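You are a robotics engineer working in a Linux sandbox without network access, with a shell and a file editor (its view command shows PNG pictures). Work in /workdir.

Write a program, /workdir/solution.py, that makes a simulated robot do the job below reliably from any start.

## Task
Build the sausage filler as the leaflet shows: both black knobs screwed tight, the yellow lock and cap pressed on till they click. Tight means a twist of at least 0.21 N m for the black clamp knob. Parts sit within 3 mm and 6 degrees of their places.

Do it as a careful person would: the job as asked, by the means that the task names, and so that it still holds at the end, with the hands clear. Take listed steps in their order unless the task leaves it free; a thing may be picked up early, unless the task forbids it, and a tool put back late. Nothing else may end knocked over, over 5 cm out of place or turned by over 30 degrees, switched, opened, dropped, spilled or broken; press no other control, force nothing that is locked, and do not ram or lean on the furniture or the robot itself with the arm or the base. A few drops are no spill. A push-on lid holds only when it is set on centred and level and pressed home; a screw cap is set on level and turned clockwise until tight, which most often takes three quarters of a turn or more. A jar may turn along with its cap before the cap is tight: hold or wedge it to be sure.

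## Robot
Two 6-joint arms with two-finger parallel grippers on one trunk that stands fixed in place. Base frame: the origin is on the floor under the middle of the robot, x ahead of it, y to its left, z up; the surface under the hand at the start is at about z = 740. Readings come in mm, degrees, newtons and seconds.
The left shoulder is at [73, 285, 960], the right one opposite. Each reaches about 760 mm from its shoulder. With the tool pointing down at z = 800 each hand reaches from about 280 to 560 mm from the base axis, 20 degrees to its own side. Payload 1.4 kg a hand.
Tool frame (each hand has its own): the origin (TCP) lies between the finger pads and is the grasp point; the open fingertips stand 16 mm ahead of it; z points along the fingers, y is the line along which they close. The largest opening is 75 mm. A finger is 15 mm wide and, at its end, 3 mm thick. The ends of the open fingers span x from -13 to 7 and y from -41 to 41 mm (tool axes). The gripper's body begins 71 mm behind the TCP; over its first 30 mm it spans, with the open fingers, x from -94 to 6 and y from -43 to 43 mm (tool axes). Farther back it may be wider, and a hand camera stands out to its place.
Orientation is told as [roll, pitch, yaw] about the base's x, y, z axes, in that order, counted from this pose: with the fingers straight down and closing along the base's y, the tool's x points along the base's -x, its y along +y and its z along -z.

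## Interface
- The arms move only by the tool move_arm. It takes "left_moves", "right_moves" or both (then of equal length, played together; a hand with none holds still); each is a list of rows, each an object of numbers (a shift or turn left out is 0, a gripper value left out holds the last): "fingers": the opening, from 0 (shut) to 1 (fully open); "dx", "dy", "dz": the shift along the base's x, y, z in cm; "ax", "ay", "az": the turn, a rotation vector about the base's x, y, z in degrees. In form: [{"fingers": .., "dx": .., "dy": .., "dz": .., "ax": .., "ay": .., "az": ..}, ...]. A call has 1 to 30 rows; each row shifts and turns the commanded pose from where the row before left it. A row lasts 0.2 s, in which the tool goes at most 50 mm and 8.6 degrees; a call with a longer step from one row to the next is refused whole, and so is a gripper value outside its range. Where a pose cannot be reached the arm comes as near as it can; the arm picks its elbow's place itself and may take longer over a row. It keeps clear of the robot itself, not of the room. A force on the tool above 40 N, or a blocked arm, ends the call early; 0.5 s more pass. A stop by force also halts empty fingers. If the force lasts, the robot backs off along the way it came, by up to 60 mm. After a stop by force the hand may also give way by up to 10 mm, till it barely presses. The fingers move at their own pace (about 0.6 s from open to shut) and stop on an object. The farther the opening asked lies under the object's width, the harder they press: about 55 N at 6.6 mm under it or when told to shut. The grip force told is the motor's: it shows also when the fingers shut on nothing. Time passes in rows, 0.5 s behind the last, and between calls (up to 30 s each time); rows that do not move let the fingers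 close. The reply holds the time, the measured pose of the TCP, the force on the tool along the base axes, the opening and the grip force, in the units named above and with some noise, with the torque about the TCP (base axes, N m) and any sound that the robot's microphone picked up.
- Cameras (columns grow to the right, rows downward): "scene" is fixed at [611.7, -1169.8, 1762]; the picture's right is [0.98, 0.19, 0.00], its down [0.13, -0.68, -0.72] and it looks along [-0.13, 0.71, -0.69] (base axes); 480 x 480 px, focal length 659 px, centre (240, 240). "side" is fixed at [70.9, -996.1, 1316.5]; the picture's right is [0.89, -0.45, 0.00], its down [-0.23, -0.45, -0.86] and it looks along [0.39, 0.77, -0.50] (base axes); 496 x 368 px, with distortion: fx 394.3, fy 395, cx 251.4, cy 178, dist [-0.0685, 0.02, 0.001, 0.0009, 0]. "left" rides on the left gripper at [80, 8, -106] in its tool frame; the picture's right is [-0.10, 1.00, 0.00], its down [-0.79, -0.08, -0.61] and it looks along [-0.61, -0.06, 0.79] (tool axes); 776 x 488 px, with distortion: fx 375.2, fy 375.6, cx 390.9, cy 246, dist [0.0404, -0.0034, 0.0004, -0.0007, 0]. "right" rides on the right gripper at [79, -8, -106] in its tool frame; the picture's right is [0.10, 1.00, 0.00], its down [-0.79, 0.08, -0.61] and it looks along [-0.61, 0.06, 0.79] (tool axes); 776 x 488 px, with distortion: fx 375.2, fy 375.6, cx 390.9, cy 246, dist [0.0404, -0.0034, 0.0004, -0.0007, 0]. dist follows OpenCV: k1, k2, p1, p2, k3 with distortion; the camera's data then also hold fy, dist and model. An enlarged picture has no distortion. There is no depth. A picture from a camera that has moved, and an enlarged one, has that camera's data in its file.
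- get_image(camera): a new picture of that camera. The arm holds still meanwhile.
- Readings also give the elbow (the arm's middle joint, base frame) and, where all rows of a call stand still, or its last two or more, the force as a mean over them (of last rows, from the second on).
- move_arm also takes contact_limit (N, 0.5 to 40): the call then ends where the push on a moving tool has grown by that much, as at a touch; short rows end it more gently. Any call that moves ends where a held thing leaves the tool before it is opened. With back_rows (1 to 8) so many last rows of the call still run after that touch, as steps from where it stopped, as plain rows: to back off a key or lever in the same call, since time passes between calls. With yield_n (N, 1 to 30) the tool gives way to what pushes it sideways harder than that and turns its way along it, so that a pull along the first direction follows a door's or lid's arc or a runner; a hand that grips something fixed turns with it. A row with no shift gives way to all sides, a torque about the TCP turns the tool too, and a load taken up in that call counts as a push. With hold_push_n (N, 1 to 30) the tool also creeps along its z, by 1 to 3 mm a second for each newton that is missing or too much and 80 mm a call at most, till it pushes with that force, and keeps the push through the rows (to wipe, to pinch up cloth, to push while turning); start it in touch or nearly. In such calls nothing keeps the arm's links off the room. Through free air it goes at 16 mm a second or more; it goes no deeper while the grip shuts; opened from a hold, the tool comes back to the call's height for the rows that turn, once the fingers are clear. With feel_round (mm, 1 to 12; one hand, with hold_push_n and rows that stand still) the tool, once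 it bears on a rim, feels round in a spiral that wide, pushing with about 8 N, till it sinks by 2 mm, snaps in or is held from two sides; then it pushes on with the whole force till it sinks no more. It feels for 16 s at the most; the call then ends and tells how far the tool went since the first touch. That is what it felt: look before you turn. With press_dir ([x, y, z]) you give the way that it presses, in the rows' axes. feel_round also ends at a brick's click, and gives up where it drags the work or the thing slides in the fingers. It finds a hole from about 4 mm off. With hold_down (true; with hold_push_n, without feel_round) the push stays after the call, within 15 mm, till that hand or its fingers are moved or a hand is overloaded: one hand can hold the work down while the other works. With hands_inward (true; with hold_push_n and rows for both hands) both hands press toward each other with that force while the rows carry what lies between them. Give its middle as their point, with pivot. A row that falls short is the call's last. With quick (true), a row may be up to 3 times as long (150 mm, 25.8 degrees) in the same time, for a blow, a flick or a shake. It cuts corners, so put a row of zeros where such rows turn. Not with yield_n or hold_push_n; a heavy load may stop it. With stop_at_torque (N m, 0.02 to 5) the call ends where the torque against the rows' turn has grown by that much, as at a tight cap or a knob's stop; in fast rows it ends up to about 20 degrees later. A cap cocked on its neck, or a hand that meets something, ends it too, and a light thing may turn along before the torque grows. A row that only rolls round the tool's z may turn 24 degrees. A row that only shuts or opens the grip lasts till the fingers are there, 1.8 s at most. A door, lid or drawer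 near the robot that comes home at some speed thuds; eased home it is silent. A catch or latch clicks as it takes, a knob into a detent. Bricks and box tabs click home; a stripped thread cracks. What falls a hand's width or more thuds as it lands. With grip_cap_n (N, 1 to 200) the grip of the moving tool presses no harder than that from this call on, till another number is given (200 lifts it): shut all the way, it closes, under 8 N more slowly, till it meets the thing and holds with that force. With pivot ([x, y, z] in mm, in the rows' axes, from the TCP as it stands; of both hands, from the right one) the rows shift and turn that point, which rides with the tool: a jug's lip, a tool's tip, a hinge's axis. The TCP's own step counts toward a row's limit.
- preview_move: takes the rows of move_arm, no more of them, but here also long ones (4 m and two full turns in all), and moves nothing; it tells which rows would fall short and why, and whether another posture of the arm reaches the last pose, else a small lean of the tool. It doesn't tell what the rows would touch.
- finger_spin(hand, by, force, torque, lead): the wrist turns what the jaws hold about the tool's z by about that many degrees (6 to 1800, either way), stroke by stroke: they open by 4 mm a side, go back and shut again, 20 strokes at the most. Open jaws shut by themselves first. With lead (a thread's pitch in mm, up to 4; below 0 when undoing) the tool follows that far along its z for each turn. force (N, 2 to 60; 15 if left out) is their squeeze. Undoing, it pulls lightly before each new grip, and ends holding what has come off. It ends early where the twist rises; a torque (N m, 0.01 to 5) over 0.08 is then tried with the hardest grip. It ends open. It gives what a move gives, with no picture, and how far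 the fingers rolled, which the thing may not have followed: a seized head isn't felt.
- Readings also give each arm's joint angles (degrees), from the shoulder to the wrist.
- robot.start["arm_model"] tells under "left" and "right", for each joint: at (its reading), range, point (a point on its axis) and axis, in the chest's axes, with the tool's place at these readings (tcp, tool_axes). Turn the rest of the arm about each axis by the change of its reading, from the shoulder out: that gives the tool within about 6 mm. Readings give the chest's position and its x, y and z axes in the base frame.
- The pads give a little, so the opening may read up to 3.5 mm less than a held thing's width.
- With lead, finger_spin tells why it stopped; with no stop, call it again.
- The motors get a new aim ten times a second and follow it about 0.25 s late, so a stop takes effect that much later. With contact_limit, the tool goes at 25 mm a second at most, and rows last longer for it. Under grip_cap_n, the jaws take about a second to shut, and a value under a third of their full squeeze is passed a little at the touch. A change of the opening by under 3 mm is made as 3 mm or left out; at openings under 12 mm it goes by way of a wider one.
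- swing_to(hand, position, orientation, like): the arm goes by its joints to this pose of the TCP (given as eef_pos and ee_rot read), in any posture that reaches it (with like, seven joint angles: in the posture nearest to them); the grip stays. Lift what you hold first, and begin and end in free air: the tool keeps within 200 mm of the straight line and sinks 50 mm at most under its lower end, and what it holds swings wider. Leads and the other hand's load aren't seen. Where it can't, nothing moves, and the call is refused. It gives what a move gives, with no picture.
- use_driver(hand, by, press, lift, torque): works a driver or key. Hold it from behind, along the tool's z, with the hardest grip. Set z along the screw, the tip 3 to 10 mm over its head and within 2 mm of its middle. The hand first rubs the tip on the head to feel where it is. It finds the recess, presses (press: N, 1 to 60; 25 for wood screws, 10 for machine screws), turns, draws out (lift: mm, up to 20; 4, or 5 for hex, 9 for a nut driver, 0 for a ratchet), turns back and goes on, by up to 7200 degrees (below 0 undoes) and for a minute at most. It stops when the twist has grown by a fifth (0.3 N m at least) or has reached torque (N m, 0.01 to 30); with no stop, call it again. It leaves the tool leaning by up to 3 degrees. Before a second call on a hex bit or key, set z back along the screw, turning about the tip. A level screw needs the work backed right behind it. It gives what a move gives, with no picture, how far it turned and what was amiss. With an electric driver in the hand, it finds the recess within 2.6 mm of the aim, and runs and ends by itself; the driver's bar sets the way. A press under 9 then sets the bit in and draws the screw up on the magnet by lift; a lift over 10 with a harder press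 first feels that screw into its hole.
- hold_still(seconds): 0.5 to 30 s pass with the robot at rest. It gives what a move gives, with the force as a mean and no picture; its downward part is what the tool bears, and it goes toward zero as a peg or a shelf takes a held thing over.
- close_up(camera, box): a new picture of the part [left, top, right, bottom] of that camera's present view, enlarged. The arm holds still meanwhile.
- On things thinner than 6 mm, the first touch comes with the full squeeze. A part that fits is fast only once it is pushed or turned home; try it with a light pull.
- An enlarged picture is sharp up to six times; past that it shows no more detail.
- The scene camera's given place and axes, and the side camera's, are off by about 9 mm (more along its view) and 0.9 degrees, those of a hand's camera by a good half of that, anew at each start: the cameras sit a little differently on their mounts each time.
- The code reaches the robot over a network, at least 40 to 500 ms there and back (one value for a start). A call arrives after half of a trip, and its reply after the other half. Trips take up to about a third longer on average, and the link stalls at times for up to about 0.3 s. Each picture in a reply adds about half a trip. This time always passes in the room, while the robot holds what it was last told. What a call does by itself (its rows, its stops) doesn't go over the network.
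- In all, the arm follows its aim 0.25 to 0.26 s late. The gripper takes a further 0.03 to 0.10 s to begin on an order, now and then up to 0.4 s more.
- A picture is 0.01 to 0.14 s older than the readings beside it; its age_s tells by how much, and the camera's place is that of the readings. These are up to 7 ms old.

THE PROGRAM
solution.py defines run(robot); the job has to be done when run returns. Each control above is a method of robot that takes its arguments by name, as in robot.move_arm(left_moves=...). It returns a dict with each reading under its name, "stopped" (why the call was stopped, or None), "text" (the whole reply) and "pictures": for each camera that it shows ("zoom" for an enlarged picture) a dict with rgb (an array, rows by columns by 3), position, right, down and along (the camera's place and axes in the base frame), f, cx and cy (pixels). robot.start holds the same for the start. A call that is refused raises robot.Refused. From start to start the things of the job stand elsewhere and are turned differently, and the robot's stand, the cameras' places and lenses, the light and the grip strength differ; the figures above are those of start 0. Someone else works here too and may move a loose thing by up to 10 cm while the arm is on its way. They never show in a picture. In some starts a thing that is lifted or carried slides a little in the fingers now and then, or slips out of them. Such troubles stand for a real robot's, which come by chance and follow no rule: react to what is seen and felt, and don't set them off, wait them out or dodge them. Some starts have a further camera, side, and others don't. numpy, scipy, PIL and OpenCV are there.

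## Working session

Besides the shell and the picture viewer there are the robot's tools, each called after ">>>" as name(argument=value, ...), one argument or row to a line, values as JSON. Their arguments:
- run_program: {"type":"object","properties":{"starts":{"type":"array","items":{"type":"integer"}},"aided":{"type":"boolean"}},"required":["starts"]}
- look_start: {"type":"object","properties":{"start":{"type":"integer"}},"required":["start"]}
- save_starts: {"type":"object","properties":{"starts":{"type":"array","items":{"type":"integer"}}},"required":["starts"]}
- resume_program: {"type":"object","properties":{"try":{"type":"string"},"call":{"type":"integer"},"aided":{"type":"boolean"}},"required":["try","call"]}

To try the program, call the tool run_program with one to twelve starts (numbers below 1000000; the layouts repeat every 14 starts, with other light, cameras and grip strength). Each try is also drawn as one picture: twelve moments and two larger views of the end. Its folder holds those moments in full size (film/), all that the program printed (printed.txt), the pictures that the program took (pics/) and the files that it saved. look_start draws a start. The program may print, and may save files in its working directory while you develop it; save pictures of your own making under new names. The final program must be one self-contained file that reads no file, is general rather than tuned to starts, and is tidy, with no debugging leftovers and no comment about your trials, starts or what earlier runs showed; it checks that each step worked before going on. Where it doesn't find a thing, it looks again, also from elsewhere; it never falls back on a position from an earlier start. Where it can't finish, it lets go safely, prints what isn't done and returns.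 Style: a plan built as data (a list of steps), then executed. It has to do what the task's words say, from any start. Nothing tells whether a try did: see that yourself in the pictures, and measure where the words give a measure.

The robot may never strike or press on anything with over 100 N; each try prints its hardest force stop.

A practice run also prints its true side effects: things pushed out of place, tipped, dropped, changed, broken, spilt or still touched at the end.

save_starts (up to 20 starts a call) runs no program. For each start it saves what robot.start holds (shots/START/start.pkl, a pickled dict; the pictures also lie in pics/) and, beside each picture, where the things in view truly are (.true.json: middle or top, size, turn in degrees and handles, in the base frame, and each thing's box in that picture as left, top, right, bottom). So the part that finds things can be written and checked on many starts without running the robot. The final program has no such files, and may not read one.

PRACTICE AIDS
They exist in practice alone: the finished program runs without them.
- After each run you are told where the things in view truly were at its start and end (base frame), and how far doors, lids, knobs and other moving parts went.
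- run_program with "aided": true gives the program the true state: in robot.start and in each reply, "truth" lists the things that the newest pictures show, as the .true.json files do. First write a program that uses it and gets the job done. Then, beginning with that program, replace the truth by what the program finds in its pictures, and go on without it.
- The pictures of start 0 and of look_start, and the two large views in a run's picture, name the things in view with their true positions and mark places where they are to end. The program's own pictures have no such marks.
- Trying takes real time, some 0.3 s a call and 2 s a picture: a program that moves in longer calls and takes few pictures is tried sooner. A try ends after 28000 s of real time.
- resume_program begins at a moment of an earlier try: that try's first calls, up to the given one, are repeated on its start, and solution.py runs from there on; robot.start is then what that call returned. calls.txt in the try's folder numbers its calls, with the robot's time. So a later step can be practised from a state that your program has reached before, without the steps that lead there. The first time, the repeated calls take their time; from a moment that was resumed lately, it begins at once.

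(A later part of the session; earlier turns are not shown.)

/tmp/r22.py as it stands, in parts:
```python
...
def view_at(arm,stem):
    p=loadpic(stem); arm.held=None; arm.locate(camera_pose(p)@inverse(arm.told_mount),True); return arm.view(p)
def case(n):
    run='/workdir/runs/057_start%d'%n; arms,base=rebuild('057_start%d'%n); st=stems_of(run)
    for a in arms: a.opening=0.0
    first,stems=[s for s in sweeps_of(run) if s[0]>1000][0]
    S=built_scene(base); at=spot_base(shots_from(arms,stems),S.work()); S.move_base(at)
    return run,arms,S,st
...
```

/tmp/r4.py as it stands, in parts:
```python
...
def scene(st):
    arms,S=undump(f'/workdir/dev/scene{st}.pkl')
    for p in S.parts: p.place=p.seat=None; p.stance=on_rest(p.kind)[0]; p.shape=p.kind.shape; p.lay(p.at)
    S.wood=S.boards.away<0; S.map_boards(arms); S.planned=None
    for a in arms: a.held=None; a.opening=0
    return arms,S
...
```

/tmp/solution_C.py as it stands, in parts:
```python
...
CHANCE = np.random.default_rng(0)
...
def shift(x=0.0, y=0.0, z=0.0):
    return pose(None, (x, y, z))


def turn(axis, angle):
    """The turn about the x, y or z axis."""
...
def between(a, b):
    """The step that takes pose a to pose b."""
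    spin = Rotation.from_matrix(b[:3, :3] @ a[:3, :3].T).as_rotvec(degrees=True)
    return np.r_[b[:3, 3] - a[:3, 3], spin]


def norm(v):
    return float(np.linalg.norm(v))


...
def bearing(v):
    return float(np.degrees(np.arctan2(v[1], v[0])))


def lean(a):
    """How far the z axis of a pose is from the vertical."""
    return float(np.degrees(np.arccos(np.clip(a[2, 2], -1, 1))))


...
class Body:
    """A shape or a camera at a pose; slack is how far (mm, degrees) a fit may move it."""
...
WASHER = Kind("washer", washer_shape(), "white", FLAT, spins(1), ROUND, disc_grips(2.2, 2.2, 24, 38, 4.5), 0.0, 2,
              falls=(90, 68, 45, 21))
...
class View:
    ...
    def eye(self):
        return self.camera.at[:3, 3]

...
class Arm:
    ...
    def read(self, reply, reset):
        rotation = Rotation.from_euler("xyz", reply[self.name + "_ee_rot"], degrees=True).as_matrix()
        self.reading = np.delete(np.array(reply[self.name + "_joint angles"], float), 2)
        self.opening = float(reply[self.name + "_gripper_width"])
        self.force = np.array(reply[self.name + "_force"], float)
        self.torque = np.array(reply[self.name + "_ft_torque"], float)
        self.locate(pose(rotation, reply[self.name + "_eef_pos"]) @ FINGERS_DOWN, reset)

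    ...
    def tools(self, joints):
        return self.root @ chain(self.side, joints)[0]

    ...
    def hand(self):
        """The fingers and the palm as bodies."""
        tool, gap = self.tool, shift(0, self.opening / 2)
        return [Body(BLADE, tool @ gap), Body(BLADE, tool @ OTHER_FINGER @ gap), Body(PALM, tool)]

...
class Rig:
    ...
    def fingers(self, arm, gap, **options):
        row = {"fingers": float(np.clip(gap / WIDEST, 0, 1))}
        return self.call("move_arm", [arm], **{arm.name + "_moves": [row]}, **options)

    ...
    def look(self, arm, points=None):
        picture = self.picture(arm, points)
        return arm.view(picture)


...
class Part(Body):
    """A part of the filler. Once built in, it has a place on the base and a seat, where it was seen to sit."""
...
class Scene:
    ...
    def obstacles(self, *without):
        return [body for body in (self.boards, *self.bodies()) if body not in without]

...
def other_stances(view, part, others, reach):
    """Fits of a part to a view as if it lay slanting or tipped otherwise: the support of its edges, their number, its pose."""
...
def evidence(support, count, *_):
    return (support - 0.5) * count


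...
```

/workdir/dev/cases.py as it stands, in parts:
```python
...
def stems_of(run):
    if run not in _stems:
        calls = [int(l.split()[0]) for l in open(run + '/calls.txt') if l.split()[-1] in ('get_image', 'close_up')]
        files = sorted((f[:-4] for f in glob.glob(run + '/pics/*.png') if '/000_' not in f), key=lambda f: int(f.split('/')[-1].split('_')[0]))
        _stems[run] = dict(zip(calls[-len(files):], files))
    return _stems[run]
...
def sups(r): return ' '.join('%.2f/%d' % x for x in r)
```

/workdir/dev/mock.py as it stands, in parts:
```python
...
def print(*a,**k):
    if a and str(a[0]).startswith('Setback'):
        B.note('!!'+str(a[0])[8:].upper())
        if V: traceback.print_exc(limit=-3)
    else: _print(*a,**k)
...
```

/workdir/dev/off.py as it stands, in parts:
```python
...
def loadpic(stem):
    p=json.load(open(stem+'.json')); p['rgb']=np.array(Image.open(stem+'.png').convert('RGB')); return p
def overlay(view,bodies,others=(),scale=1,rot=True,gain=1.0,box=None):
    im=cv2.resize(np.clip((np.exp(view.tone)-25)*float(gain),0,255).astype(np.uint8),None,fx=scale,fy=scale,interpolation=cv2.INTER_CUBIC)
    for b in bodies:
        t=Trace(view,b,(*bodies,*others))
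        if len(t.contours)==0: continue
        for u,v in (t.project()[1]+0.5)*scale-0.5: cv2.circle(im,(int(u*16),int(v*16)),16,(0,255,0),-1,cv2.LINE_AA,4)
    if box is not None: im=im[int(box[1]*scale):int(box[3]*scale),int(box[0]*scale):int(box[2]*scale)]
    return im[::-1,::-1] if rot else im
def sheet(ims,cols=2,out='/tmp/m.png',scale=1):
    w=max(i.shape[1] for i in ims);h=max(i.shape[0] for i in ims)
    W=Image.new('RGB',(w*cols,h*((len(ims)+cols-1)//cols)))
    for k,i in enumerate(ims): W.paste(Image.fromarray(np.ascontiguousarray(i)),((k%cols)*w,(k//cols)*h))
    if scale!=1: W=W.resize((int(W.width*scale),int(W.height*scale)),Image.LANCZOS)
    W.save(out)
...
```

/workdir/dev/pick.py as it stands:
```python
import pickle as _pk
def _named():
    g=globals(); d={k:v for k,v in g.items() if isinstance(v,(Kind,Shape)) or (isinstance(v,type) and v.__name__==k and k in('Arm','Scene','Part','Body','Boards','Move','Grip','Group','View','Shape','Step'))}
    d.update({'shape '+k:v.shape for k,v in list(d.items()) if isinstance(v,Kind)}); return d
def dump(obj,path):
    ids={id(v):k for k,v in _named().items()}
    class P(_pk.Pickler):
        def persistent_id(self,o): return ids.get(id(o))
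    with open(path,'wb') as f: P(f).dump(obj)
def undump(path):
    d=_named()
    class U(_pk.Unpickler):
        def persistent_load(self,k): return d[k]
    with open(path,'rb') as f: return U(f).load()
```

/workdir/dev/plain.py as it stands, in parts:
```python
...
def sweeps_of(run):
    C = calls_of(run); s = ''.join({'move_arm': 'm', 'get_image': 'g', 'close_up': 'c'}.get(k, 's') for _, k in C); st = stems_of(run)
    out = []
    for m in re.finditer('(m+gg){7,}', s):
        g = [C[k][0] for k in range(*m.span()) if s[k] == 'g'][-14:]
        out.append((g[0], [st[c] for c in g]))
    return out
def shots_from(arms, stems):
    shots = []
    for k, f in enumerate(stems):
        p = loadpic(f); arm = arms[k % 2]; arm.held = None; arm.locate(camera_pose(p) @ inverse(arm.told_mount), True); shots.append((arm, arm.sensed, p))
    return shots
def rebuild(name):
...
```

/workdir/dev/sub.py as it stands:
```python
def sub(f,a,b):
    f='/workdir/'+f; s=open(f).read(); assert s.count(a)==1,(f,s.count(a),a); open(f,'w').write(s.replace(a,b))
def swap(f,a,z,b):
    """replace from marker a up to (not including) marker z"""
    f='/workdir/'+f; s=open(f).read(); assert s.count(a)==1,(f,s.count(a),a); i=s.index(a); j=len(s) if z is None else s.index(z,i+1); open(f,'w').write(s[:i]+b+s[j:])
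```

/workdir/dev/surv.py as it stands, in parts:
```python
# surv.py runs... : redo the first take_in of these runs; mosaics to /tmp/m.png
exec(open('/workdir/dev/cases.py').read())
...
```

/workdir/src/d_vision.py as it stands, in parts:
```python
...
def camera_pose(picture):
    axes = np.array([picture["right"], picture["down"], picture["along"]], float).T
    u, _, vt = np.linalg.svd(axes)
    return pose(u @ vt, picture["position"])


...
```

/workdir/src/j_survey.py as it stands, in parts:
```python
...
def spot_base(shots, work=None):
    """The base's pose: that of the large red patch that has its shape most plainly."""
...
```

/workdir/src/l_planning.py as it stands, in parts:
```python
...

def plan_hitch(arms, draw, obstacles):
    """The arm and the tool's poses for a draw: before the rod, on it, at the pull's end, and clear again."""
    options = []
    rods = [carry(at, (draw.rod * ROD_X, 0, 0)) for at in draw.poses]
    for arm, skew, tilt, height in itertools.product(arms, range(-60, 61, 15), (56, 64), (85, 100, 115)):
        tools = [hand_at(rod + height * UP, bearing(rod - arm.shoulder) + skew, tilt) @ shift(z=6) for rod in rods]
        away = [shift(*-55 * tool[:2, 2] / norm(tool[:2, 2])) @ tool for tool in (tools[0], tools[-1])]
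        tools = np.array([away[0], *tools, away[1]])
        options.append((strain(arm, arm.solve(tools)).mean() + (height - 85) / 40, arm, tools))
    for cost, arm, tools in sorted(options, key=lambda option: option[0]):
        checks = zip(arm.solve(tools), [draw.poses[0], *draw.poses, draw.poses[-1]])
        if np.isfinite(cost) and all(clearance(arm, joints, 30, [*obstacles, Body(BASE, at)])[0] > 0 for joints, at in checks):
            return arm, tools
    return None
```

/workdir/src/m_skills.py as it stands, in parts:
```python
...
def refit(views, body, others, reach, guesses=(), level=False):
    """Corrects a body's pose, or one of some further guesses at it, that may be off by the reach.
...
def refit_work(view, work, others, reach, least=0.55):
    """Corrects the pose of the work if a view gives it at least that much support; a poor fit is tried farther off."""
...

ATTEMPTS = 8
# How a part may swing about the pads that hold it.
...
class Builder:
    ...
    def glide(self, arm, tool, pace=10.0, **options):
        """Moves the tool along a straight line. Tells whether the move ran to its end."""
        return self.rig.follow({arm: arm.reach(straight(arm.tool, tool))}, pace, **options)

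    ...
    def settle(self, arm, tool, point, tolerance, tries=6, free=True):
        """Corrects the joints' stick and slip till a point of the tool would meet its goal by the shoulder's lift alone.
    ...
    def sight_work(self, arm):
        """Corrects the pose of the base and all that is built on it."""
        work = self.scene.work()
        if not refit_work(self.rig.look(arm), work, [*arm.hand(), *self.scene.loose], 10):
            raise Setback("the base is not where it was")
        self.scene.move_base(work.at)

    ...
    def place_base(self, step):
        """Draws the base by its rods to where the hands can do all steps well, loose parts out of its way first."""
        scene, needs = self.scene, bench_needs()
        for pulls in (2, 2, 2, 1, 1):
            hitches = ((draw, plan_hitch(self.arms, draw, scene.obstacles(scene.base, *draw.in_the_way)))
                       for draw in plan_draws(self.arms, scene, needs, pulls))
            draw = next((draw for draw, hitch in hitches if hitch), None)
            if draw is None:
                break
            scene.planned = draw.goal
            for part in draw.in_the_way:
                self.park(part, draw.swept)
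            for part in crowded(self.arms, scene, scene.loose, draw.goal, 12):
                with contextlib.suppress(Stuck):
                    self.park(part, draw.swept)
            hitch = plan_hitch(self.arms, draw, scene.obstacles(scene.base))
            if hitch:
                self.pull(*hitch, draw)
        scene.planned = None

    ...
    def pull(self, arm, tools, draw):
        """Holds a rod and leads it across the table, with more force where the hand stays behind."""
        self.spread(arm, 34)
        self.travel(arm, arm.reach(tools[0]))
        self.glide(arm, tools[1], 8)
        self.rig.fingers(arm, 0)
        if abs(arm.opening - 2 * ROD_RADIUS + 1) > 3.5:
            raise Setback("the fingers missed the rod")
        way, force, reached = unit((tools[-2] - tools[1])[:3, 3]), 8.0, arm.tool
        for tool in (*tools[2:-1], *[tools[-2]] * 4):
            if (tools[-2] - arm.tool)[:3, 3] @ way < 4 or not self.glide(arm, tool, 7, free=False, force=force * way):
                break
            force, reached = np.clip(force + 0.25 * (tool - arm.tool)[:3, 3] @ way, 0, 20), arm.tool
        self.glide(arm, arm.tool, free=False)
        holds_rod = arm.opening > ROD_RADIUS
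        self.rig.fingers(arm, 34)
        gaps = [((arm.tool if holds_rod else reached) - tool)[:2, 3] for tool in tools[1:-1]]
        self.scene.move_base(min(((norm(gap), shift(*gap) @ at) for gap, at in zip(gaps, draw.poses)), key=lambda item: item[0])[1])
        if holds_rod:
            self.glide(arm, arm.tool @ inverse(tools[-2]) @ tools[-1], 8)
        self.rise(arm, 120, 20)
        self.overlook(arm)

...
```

View /workdir/runs/057_start97/film.png

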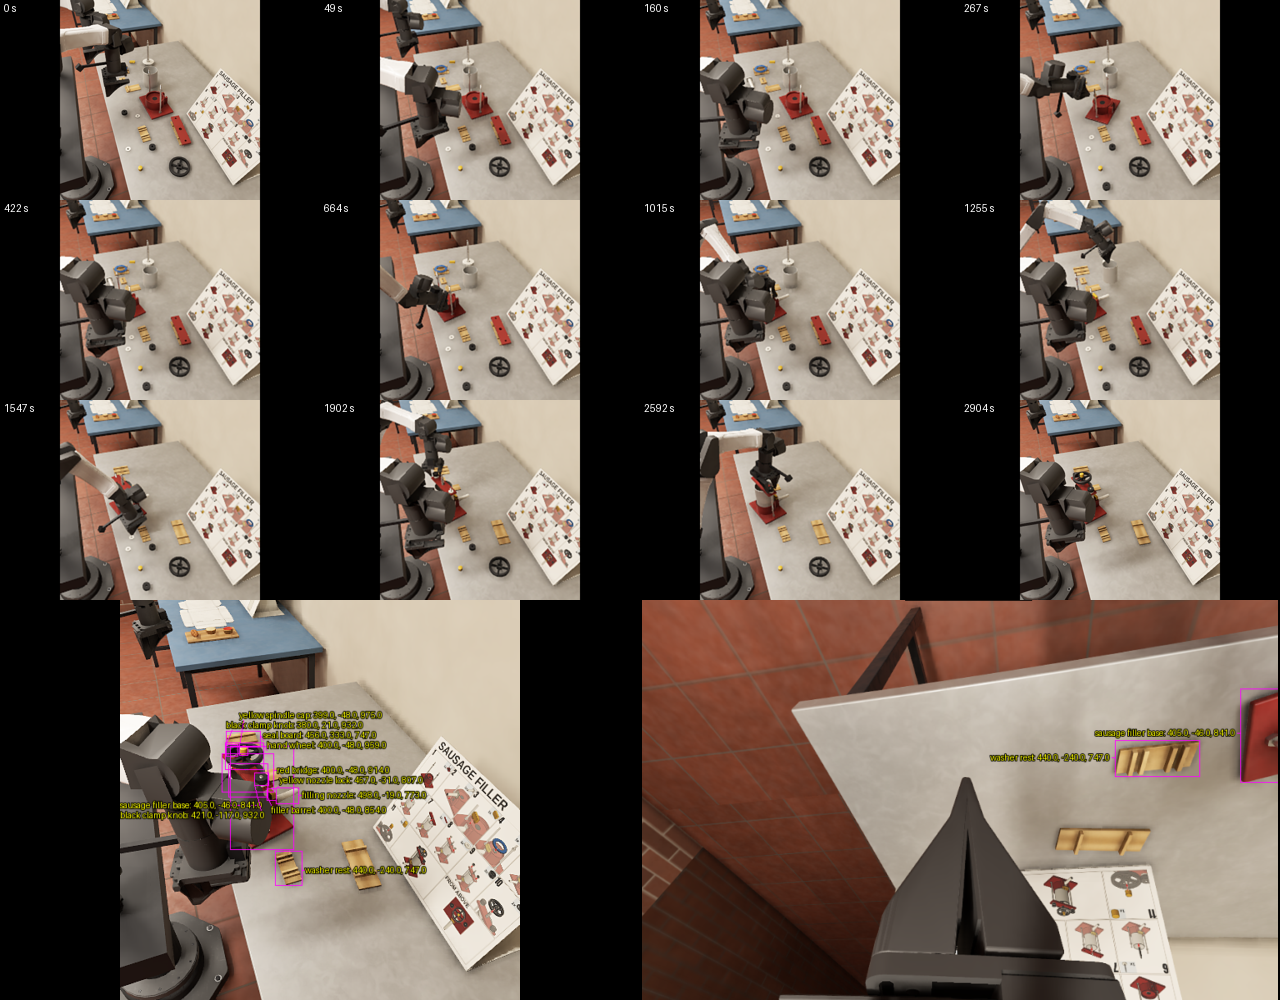

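```bash
cd /workdir; export OMP_NUM_THREADS=1 OPENBLAS_NUM_THREADS=1; cat > /tmp/r26.py <<'E'
exec(open('/tmp/r22.py').read().split("if __name__")[0])
run='/workdir/runs/057_start97'; arms,base=rebuild('057_start97')
for a in arms: a.opening=0.
T={int(l.split()[0]):(float(l.split()[1]),l.split()[-1]) for l in open(run+'/calls.txt') if l[0].isdigit()}
for first,stems in sweeps_of(run)[1:8]:
    at=spot_base(shots_from(arms,stems)); print(first,at[:3,3],round(bearing(at[:,0]),1),' '.join('%s%.1f'%(T[c][1][0],T[c][0]-T[c-1][0]) for c in range(first-14,first)))
print(open('/workdir/src/l_planning.py').read().split('def plan_draws')[1].split('def plan_hitch')[0])
E
python3 /tmp/r26.py; ls runs/057_start97/film
```

```text
140 [404.2 -34.8 740. ] 102.6 s1.1 m3.5 m1.5 m1.7 m1.3 m1.7 m1.7 m1.5 m3.7 m6.2 s1.1 m1.2 m1.3 m4.0
175 [400.9 -31.  740. ] 102.3 m8.8 m5.4 s1.0 m3.5 m1.3 m1.7 m1.7 m1.8 m1.6 m3.7 m5.9 s1.2 m1.2 m3.9
210 [403.5 -35.4 740. ] 102.6 m8.1 m5.4 s1.1 m3.5 m1.2 m1.7 m1.7 m1.6 m1.3 m3.7 m6.2 s1.1 m1.3 m3.8
245 [403.8 -35.3 740. ] 102.7 m8.5 m5.4 s1.2 m3.4 m1.3 m1.6 m1.7 m1.7 m1.4 m3.6 m6.1 s1.3 m1.3 m4.1
280 [400.2 -30.4 740. ] 102.5 m8.1 m5.3 s1.2 m3.4 m1.3 m1.7 m1.6 m1.7 m1.4 m3.7 m6.0 s1.0 m1.3 m3.9
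315 [400.8 -50.2 740. ] 106.4 m8.8 m5.3 s1.2 m3.5 m1.2 m1.7 m1.7 m1.7 m1.3 m3.7 m6.4 s1.0 m1.3 m4.1
(arms, scene, needs, most, count=2400):
    """The first pulls of the best ways to draw the base to a better place in one or at most two pulls, best first."""
    start, fixed = np.r_[scene.base.at[:2, 3], bearing(scene.base.at[:, 0])], scene.obstacles(scene.base, *scene.parts)
    rooms = [scene.room, *(distance_map(~footprint(part, 0)) for part in scene.loose)]
    spare = np.array([min(14, on_map(room, placed(start, PLATE)).min() - 2) for room in rooms])
    stuck = crowded(arms, scene, scene.loose, scene.base.at, 0)
    hard = np.array([True, *(part in stuck for part in scene.loose)])

    carrying = carrying_costs(arms, scene.loose)

    def flaws(base, margin):
        return 20 * (unmet(arms, needs, base, fixed, margin) + len(crowded(arms, scene, stuck, base, margin)))

    def rate(ways):
        states, costs, stages = np.tile(start, (len(ways), 1)), np.zeros(len(ways)), []
        for rods, pulls in zip(ways[:, :, 0].T, ways[:, :, 1:].swapaxes(0, 1)):
            hitch, length = states[:, :2] + rods[:, None] * ROD_X * turns(2, states[:, 2])[:, :2, 0], np.hypot(*pulls.T)
            radii = np.linalg.norm(np.array([hitch, hitch + pulls]) - [[[arm.shoulder[:2]]] for arm in arms], axis=3)
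            fine = (np.abs(radii - 500) < 180).all(1).any(0) & (np.abs(length - 150) < 130) & ((hitch + pulls)[:, 0] > 300)
            costs += np.where(length > 0, np.where(fine, 3 + length / 200, np.inf), 0)
            stages.append(drawn(states, rods, pulls))
            states = stages[-1][-1]
        passed = np.vstack(stages)
        plates = placed(passed[1::2], PLATE)
        gaps = np.array([on_map(room, plates).min((0, 2)) for room in rooms])
        touched = gaps < spare[:, None]
        fine = np.isfinite(costs) & ~touched[hard].any(0)
        costs += touched.sum(0) + (np.maximum(2 * spare[0] + 4 - gaps[0], 0) / 12) ** 2
        costs[fine] += bench_costs(arms, needs, states[fine])
        order = np.flatnonzero(fine)[np.argsort(costs[fine])]
        firsts = np.unique(np.c_[ways[order, 0, 0], np.round(states[order] / (25, 25, 12))], axis=0, return_index=True)[1]
        return order[np.sort(firsts)], costs, passed, touched[1:]

    ways = np.dstack([CHANCE.choice((-1, 1), (count, 2)), CHANCE.normal((-50, 0), 80, (count, 2, 2))])
    ways[::most, 1, 1:] = 0
    for spread in (30, 15, 8):
        best = ways[rate(ways)[0][:120]]
        ways = np.vstack([best, *(best + CHANCE.normal(0, (0, spread, spread), best.shape) * (best != 0) for _ in range(12))])
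    order, costs, passed, touched = rate(ways)
    idle = bench_costs(arms, needs, start[None])[0] + carrying(scene.base.at) + flaws(scene.base.at, 0)
    queue = sorted((costs[k] + carrying(state_pose(passed[-1, k])), False, k) for k in order[:70])
    while queue and queue[0][0] < idle:
        cost, checked, k = heapq.heappop(queue)
        goal = state_pose(passed[-1, k])
        if not checked:
            heapq.heappush(queue, (cost + flaws(goal, 10), True, k))
            continue
        swept = np.zeros(CELLS[::-1], np.uint8)
        for plate in (placed(start, PLATE), *placed(passed[:, k], PLATE)):
            cv2.fillConvexPoly(swept, cv2.convexHull(np.rint((plate - CORNER) / CELL).astype(np.int32)), 1)
        yield Draw(ways[k, 0, 0], state_pose(np.vstack([start, passed[2:12:3, k]])), goal,
                   list(itertools.compress(scene.loose, touched[:, k])), morph(swept, cv2.MORPH_DILATE, 15))



00_0s.png
01_49s.png
02_160s.png
03_267s.png
04_422s.png
05_664s.png
06_1015s.png
07_1255s.png
08_1547s.png
09_1902s.png
10_2592s.png
11_2904s.png
```

```bash
cd /workdir; export OMP_NUM_THREADS=1 OPENBLAS_NUM_THREADS=1; cat > /tmp/e2.py <<'E'
exec(open('/workdir/dev/sub.py').read())
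sub('src/m_skills.py','ATTEMPTS = 8','ATTEMPTS = 14')
sub('src/m_skills.py','''        """Corrects the pose of the base and all that is built on it."""
        work = self.scene.work()
        if not refit_work(self.rig.look(arm), work, [*arm.hand(), *self.scene.loose], 10):
''','''        """Corrects the pose of the base and all that is built on it; the parts' play keeps the fit from being close."""
        work = self.scene.work()
        if not refit_work(self.rig.look(arm), work, [*arm.hand(), *self.scene.loose], 10, 0.47 - 0.07 * self.troubled):
''')
sub('src/m_skills.py','''            hitch = plan_hitch(self.arms, draw, scene.obstacles(scene.base))
''','''            hitch = plan_hitch(self.arms, draw, scene.obstacles(scene.base), 3.0 * self.troubled)
''')
sub('src/l_planning.py','''def plan_hitch(arms, draw, obstacles):
    """The arm and the tool's poses for a draw: before the rod, on it, at the pull's end, and clear again."""
''','''def plan_hitch(arms, draw, obstacles, scatter=0.0):
    """The arm and the tool's poses for a draw: before the rod, on it, at the pull's end, and clear again.

    A scatter of the costs lets other ways than the easiest have their turn.
    """
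''')
sub('src/l_planning.py','''.mean() + (height - 85) / 40, arm, tools))''','''.mean() + (height - 85) / 40 + CHANCE.uniform(0, scatter), arm, tools))''')
sub('src/m_skills.py','''        self.glide(arm, tools[1], 8)
        self.rig.fingers(arm, 0)
''','''        self.glide(arm, tools[1], 8)
        if self.troubled:
            self.settle(arm, tools[1], np.zeros(3), 4.0, 2, False)
        self.rig.fingers(arm, 0)
''')
E
python3 /tmp/e2.py; cat > /tmp/r27.py <<'E'
exec(open('/tmp/r22.py').read().split("if __name__")[0])
n=int(sys.argv[1]); run,arms,S,st=case(n); rng=np.random.default_rng(1)
c={95:1036,102:1069}[n]; arm=arms['right' in st[c]]; v=view_at(arm,st[c]); w=S.work(); refit([v],w,arm.hand(),10); true=w.at
for k in range(14):
    w=S.work(); w.at=shift(*rng.normal(0,(9+k*1.5,9+k*1.5,3)))@true@turn('z',rng.normal(0,1.5)); e0=between(true,w.at)[:3]
    LAST.clear(); ok=refit_work(v,w,arm.hand(),10,0); print(n,e0,'->',between(true,w.at)[[0,1,2,5]],sups(LAST['refits']))
E
python3 /tmp/r27.py 95 > /tmp/a.log 2>&1 & python3 /tmp/r27.py 102; wait; cat /tmp/a.log; cat dev/mk.sh
```

```text
102 [3.1 7.4 1. ] -> [-0.4 -0.8 -0.4 -1.6] 0.59/665 0.59/665
102 [ 9.5  4.7 -1.6] -> [ 1.4 -1.  -0.6  0.9] 0.59/680 0.60/681
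102 [4.4 3.5 0.1] -> [ 0.6 -0.9 -0.2  0.4] 0.57/682 0.58/680
102 [-9.9 -2.2 -1.4] -> [ 1.1 -0.7 -0.7  0.9] 0.56/677 0.59/681
102 [ 0.6 -4.4 -2.3] -> [ 0.6 -1.  -0.3 -0.3] 0.58/676 0.58/676
102 [ 0.1 -4.5  3.9] -> [ 1.3 -0.6 -0.6  0.9] 0.58/679 0.59/681
102 [-48.8 -34.   -0.5] -> [-47.9 -34.3  -2.   -0.5] 0.19/625 0.19/627
102 [4.2 4.2 6.4] -> [-0.4 -0.8 -0.4 -1.6] 0.59/665 0.60/665
102 [-7.9 42.9  1.9] -> [-12.8  37.4   0.5   1. ] 0.19/502 0.19/504
102 [-11.6 -37.1   0.5] -> [-11.4 -37.   -0.3   0.1] 0.17/828 0.17/828
102 [-29.5 -16.4  -0.2] -> [-29.7 -16.5   0.   -1.6] 0.20/618 0.20/618
102 [-2.5  2.4  0.1] -> [ 0.5 -0.8 -0.3 -0.3] 0.57/675 0.58/675
102 [16.  24.1  1. ] -> [14.9 24.9  3.7 -0.9] 0.18/681 0.19/679
102 [ 20.9 -14.3   2.6] -> [ 3.7 -1.6 -4.2 -1.2] 0.17/821 0.48/685
95 [3.1 7.4 1. ] -> [ 0.1  0.3 -0.2  0.1] 0.53/774 0.56/778
95 [ 9.5  4.7 -1.6] -> [ 0.7  0.6 -0.5  0.2] 0.40/792 0.56/777
95 [4.4 3.5 0.1] -> [ 0.4  0.7 -0.3  0.2] 0.56/776 0.56/776
95 [-9.9 -2.2 -1.4] -> [ 0.2  0.4 -0.3  0.2] 0.51/755 0.56/776
95 [ 0.6 -4.4 -2.3] -> [ 0.2  0.4 -0.2  0.1] 0.55/778 0.56/775
95 [ 0.1 -4.5  3.9] -> [ 0.7  0.6 -0.5  0.2] 0.51/759 0.56/777
95 [-48.8 -34.   -0.5] -> [-49.5 -34.5   1.3  -0.6] 0.20/374 0.20/374
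95 [4.2 4.2 6.4] -> [ 0.1  0.4 -0.2  0.1] 0.52/775 0.56/777
95 [-7.9 42.9  1.9] -> [-7.6 43.8 -0.7  0.9] 0.16/722 0.16/721
95 [-11.6 -37.1   0.5] -> [-12.8 -36.2  -0.6  -0.1] 0.23/609 0.23/609
95 [-29.5 -16.4  -0.2] -> [-22.6 -17.9   9.4  -1.6] 0.25/546 0.26/547
95 [-2.5  2.4  0.1] -> [ 0.1  0.5 -0.3  0.1] 0.55/775 0.56/775
95 [16.  24.1  1. ] -> [ 3.1 -0.9 -2.8 -1.1] 0.16/848 0.44/783
95 [ 20.9 -14.3   2.6] -> [ 0.3  0.1 -0.6 -0.2] 0.15/927 0.53/777
#!/bin/bash
# mk.sh [-q] args...: mock on two cores
cd /workdir; export OMP_NUM_THREADS=1 OPENBLAS_NUM_THREADS=1; F=""; if [ "$1" = -q ]; then F=-q; shift; fi
printf '%s\n' "$@" | xargs -P 2 -I{} python3 dev/mock.py $F {} 2>&1 | sort -n -s
```

```bash
cd /workdir; cat runs/057_start103/printed.txt; cat runs/057_start105/printed.txt;  cat runs/057_start99/printed.txt; cat runs/057_start104/printed.txt; sed -n 256,380p src/l_planning.py
```

```text
Setback: the washer is not where it was.
Setback: the fingers missed the washer.
Setback: the fingers missed the washer.
Setback: the fingers missed the washer.
Setback: the washer cannot be moved.
Setback: the washer cannot be moved.
Setback: the fingers missed the washer.
Setback: the black knob is not where it was.
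Not done: fit part (washer), fit part (black knob), tighten (black knob), fit part (black knob), tighten (black knob), fit part (hand wheel), fit part (yellow cap), press (yellow cap), rest
Setback: the nozzle has slipped from the fingers.
Setback: the fingers missed the barrel.
Setback: the piston is not where it was.
Setback: the left hand cannot reach there.
The sausage filler is built.
Setback: the barrel has slipped from the fingers.
Setback: the fingers missed the barrel.
The sausage filler is built.
Setback: the left hand meets something.
Setback: the hand wheel has slipped from the fingers.
The sausage filler is built.


def last_fitting(kind):
    return [step for step in PLAN if step.action == "fit_part" and step.kind is kind][-1]


class Padded:
    """A body with a margin round it."""

    def __init__(self, body, margin):
        self.body, self.margin = body, margin

    def gaps(self, points):
        return self.body.gaps(points) - self.margin


def crowded(arms, scene, parts, base, margin):
    """Those of the parts that no hand could take when their turn comes, with the filler being built there."""
    fixed, found = scene.obstacles(scene.base, *scene.parts), []
    for part in parts:
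        filler = [Padded(body, margin) for body in staged(last_fitting(part.kind), base).filler]
        if not any(takers(arms, part, [*fixed, *filler])) and any(takers(arms, part, fixed)):
            found.append(part)
    return found


def parking_places(scene, part, taken, stance, count=900):
    """Poses, with costs, at which a part in that stance would lie free on the table, outside the cells that are taken."""
    for body in scene.bodies(part):
        taken = taken | footprint(body, 8 + 0.15 * (body.skin[:, 2].max() - TABLE))
    room = np.minimum(scene.room, distance_map(~taken))
    spots = GROUND[(room > 30) & (GROUND[..., 0] > 240) & (GROUND[..., 0] < 660) & (np.abs(GROUND[..., 1]) < 600)]
    places = [shift(*spot) @ turn("z", CHANCE.uniform(0, 360)) @ stance for spot in CHANCE.permutation(spots)[:count]]
    places = [(on_map(room, carry(place, part.shape.skin[:200])).min(), place) for place in places]
    return [((25 + 150 * part.toppled) / free, place) for free, place in places if free > 18][:250]


def some_turns(kind, at):
    return at @ kind.symmetry[::len(kind.symmetry) // 8 + 1]


def easiest_places(arms, part, obstacles, places, onward=None):
    """The part as it would lie at those of the places to which it is carried best.

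    Where it is to go on from there, onward has for each arm the tool's poses on it, each with what it costs later.
    """
    def least(holds, place):
        return min(((hold_costs(arm, tools, some_turns(part.kind, place), HOVER).min(1) + costs).min()
                    for arm in arms if holds[arm] for tools, costs in [zip(*holds[arm])]), default=np.inf)

    now = {arm: [] for arm in arms}
    for arm, grip, cost in itertools.islice(takers(arms, part, obstacles), 60 if part.toppled else 24):
        now[arm].append((grip.tool, cost))
    places = [(cost + least(now, place) + norm((place - part.at)[:3, 3]) / 400, place) for cost, place in places]
    places = [(cost + (least(onward, place) if onward else 0), place) for cost, place in places if np.isfinite(cost)]
    return [Part(part.kind, place) for cost, place in sorted(places, key=lambda item: item[0])[:12] if np.isfinite(cost)]


def seating_costs(arm, grips, seats, rise, obstacles):
    """How awkward it is to set a part on one of these seats with each grip, or after a change to the best one."""
    costs = [grip.cost + next((row[k] for k in np.argsort(row)[:4] if row[k] < 20
                               and has_room(arm, seats[k] @ grip.tool, freed(grip), rise, obstacles)), 20)
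             for grip, row in zip(grips, hold_costs(arm, [grip.tool for grip in grips], seats, rise))]
    return np.minimum(costs, min(costs) + 8)


def plan_parking(arms, scene, part, taken, obstacles, stage):
    """A way to lay a part on a free spot from where it can be brought to its seat, or at least be taken again."""
    if part.toppled:
        return plan_righting(arms, scene, part, taken, obstacles)
    kind, later = part.kind, scene.obstacles(part)
    then = [*scene.obstacles(part, scene.base, *scene.built), *stage.filler]
    fine = [grip for grip in kind.grips if not grip.rough and grip.skew is None]
    seating = {arm: seating_costs(arm, fine, stage.seat @ kind.symmetry, stage.rise, then) for arm in arms}
    best = min(arms, key=lambda arm: seating[arm].min())

    @functools.cache
    def choices(handing_over):
        places = parking_places(scene, part, taken | handing_over & (FROM_SHOULDERS.max(0) > 690), kind.lying)
        onward = {arm: [(grip.tool, cost) for grip, cost in zip(fine, seating[arm]) if arm is best or not handing_over]
                  for arm in arms}
        return easiest_places(arms, part, obstacles, places, onward)

    tests = [lambda parked: plan_move(arms, parked, stage.seat, stage.rise, then, then, effort=120),
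             lambda parked: any(takers([best], parked, then)), lambda parked: any(takers(arms, parked, then))]
    moves = (test(parked) and plan_move(arms, part, parked.at, HOVER, obstacles, later, True)
             for test in tests for handing_over in (False, True) for parked in choices(handing_over))
    return next(filter(None, moves), None)


def plan_righting(arms, scene, part, taken, obstacles):
    """A way to turn a fallen part towards its own stance, or else to lay it where that can be done.

    A small part is let go as soon as it is sure to tip on by itself.
    """
    def moves(source, among, places, onward=None):
        return filter(None, (plan_move(arms, source, laid.at, HOVER, among, later, True)
                             for laid in easiest_places(arms, source, among, places, onward)))

    kind, later, holds = part.kind, scene.obstacles(part), [grip.tool for grip in part.kind.grips]
    angles = (180, 100) if lean(part.at) > 135 else (kind.falls[0], 30 * kind.small)
    same, turned = (parking_places(scene, part, taken, kind.tipped(angle)) for angle in angles)
    move = next(moves(part, obstacles, turned), None)
    if move or not turned:
        return move
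    goals = np.vstack([some_turns(kind, place) for _, place in turned[:80]])
    onward = {arm: [hold for hold in zip(holds, hold_costs(arm, holds, goals, HOVER).min(1)) if hold[1] < 20] for arm in arms}
    options = list(itertools.islice(moves(part, obstacles, same, onward), 4))
    return next((move for move in options if any(moves(Part(kind, move.goal), later, turned))), options[0] if options else None)


# ---------------------------------------------------------------- choosing how to press and to turn

def press_poses(top, tilts=(8, 14, 20, 27, 35)):
    """The poses at which the shut fingertips stand on a point."""
    return np.array([pinch(top, heading, tilt, 0.3) for heading in range(0, 360, 10) for tilt in tilts])


def press_costs(arm, tools):
    """The strain of pressing down from these poses; it grows with the load on the soft wrist."""
    joints = arm.solve(tools)
    bend = np.linalg.norm(arm.give(np.nan_to_num(joints), -UP, (0, 0, 16))[..., 3:], axis=-1)
    return strain(arm, joints) + strain(arm, arm.solve(shift(z=15) @ tools)) / 2 + (bend / 0.2) ** 2
```

```bash
cd /workdir; export OMP_NUM_THREADS=1 OPENBLAS_NUM_THREADS=1; grep -n "fit_mount\|measure_cameras\|plan_hitch" dev/*.py | head; (printf '%s\n' 0 1 2 3 4 5 6 7 8 9 10 11 12 13 | xargs -P 1 -I{} python3 dev/mock.py -q {} > /tmp/mock.log 2>&1 &) ; cat > /tmp/r28.py <<'E'
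exec(open('/tmp/r22.py').read().split("if __name__")[0])
def lone(run,after):
    st=stems_of(run); sw={s for _,S in sweeps_of(run) for s in S}
    return [(c,s) for c,s in sorted(st.items()) if c>after and s not in sw]
run='/workdir/runs/057_start103'; arms,base=rebuild('057_start103'); ims=[]
print([c for c,_ in sweeps_of(run)])
for c,s in lone(run,600):
    p=loadpic(s)
    if p['position'][1]>-150 or p['position'][0]<430: continue
    arm=arms[1]; arm.opening=38.; v=view_at(arm,s)
    ray=v.camera.at[:3,:3]@np.r_[(np.array(v.tone.shape[1::-1])/2-v.centre)/v.focal,1]
    g=v.eye+ray*(751-v.eye[2])/ray[2]
    if norm(g[:2]-(655,-293))>25: print(c,'other',g); continue
    part=Part(WASHER,shift(g[0],g[1],740)); res=list(other_stances(v,part,arm.hand(),16)); best=max(res,key=lambda r:evidence(*r),default=None)
    t=arm.tool; b=Body(WASHER.shape,best[2]) if best else part
    print(c,'tilt %.0f head %.0f'%(180-lean(t),bearing(t[:3,2])),'y',t[:3,1].round(2),'tcp',t[:3,3],'|',best and sups([best[:2]]),b.middle,'lean %.0f dir %.0f'%(lean(b.at),bearing(b.at[:3,2])))
    im=cv2.resize(overlay(v,[b],(),gain=1.),(388,244)); cv2.putText(im,str(c),(4,20),0,.7,(0,255,0),2); ims.append(im)
sheet(ims,4,'/tmp/m.png')
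E
python3 /tmp/r28.py
```

```text
dev/e11.py:3:    t0=time.process_time(); rig=Rig(robot); measure_cameras(rig); shots=sweep(rig); spot=spot_base(shots); print(spot,time.process_time()-t0)
dev/plain.py:22:    for k, arm in enumerate(arms): fit_mount(arm, [loadpic(f) for f in early[k::2]]); arm.opening = 0.0
dev/t10.py:10:            h=plan_hitch(arms,d,S.obstacles(S.base,*d.in_the_way))
dev/t2.py:7:        m0=a.mount; s=fit_mount(a,[l['pic'] for l in D['log'] if l['h']==a.name and l['kind']=='survey'][:3]); print(a.name,round(s,2),between(np.eye(4),inverse(m0)@a.mount),end=' ')
[13, 80, 553, 613, 665, 736, 794, 854, 934, 992, 1035]
1016 other [ 612.5 -274.5  751. ]
1018 other [ 578.5 -277.8  751. ]
1023 other [ 633.3 -275.5  751. ]
Traceback (most recent call last):
  File "/tmp/r28.py", line 18, in <module>
    sheet(ims,4,'/tmp/m.png')
    ~~~~~^^^^^^^^^^^^^^^^^^^^
  File "<string>", line 17, in sheet
ValueError: max() iterable argument is empty
```

View /tmp/m.png

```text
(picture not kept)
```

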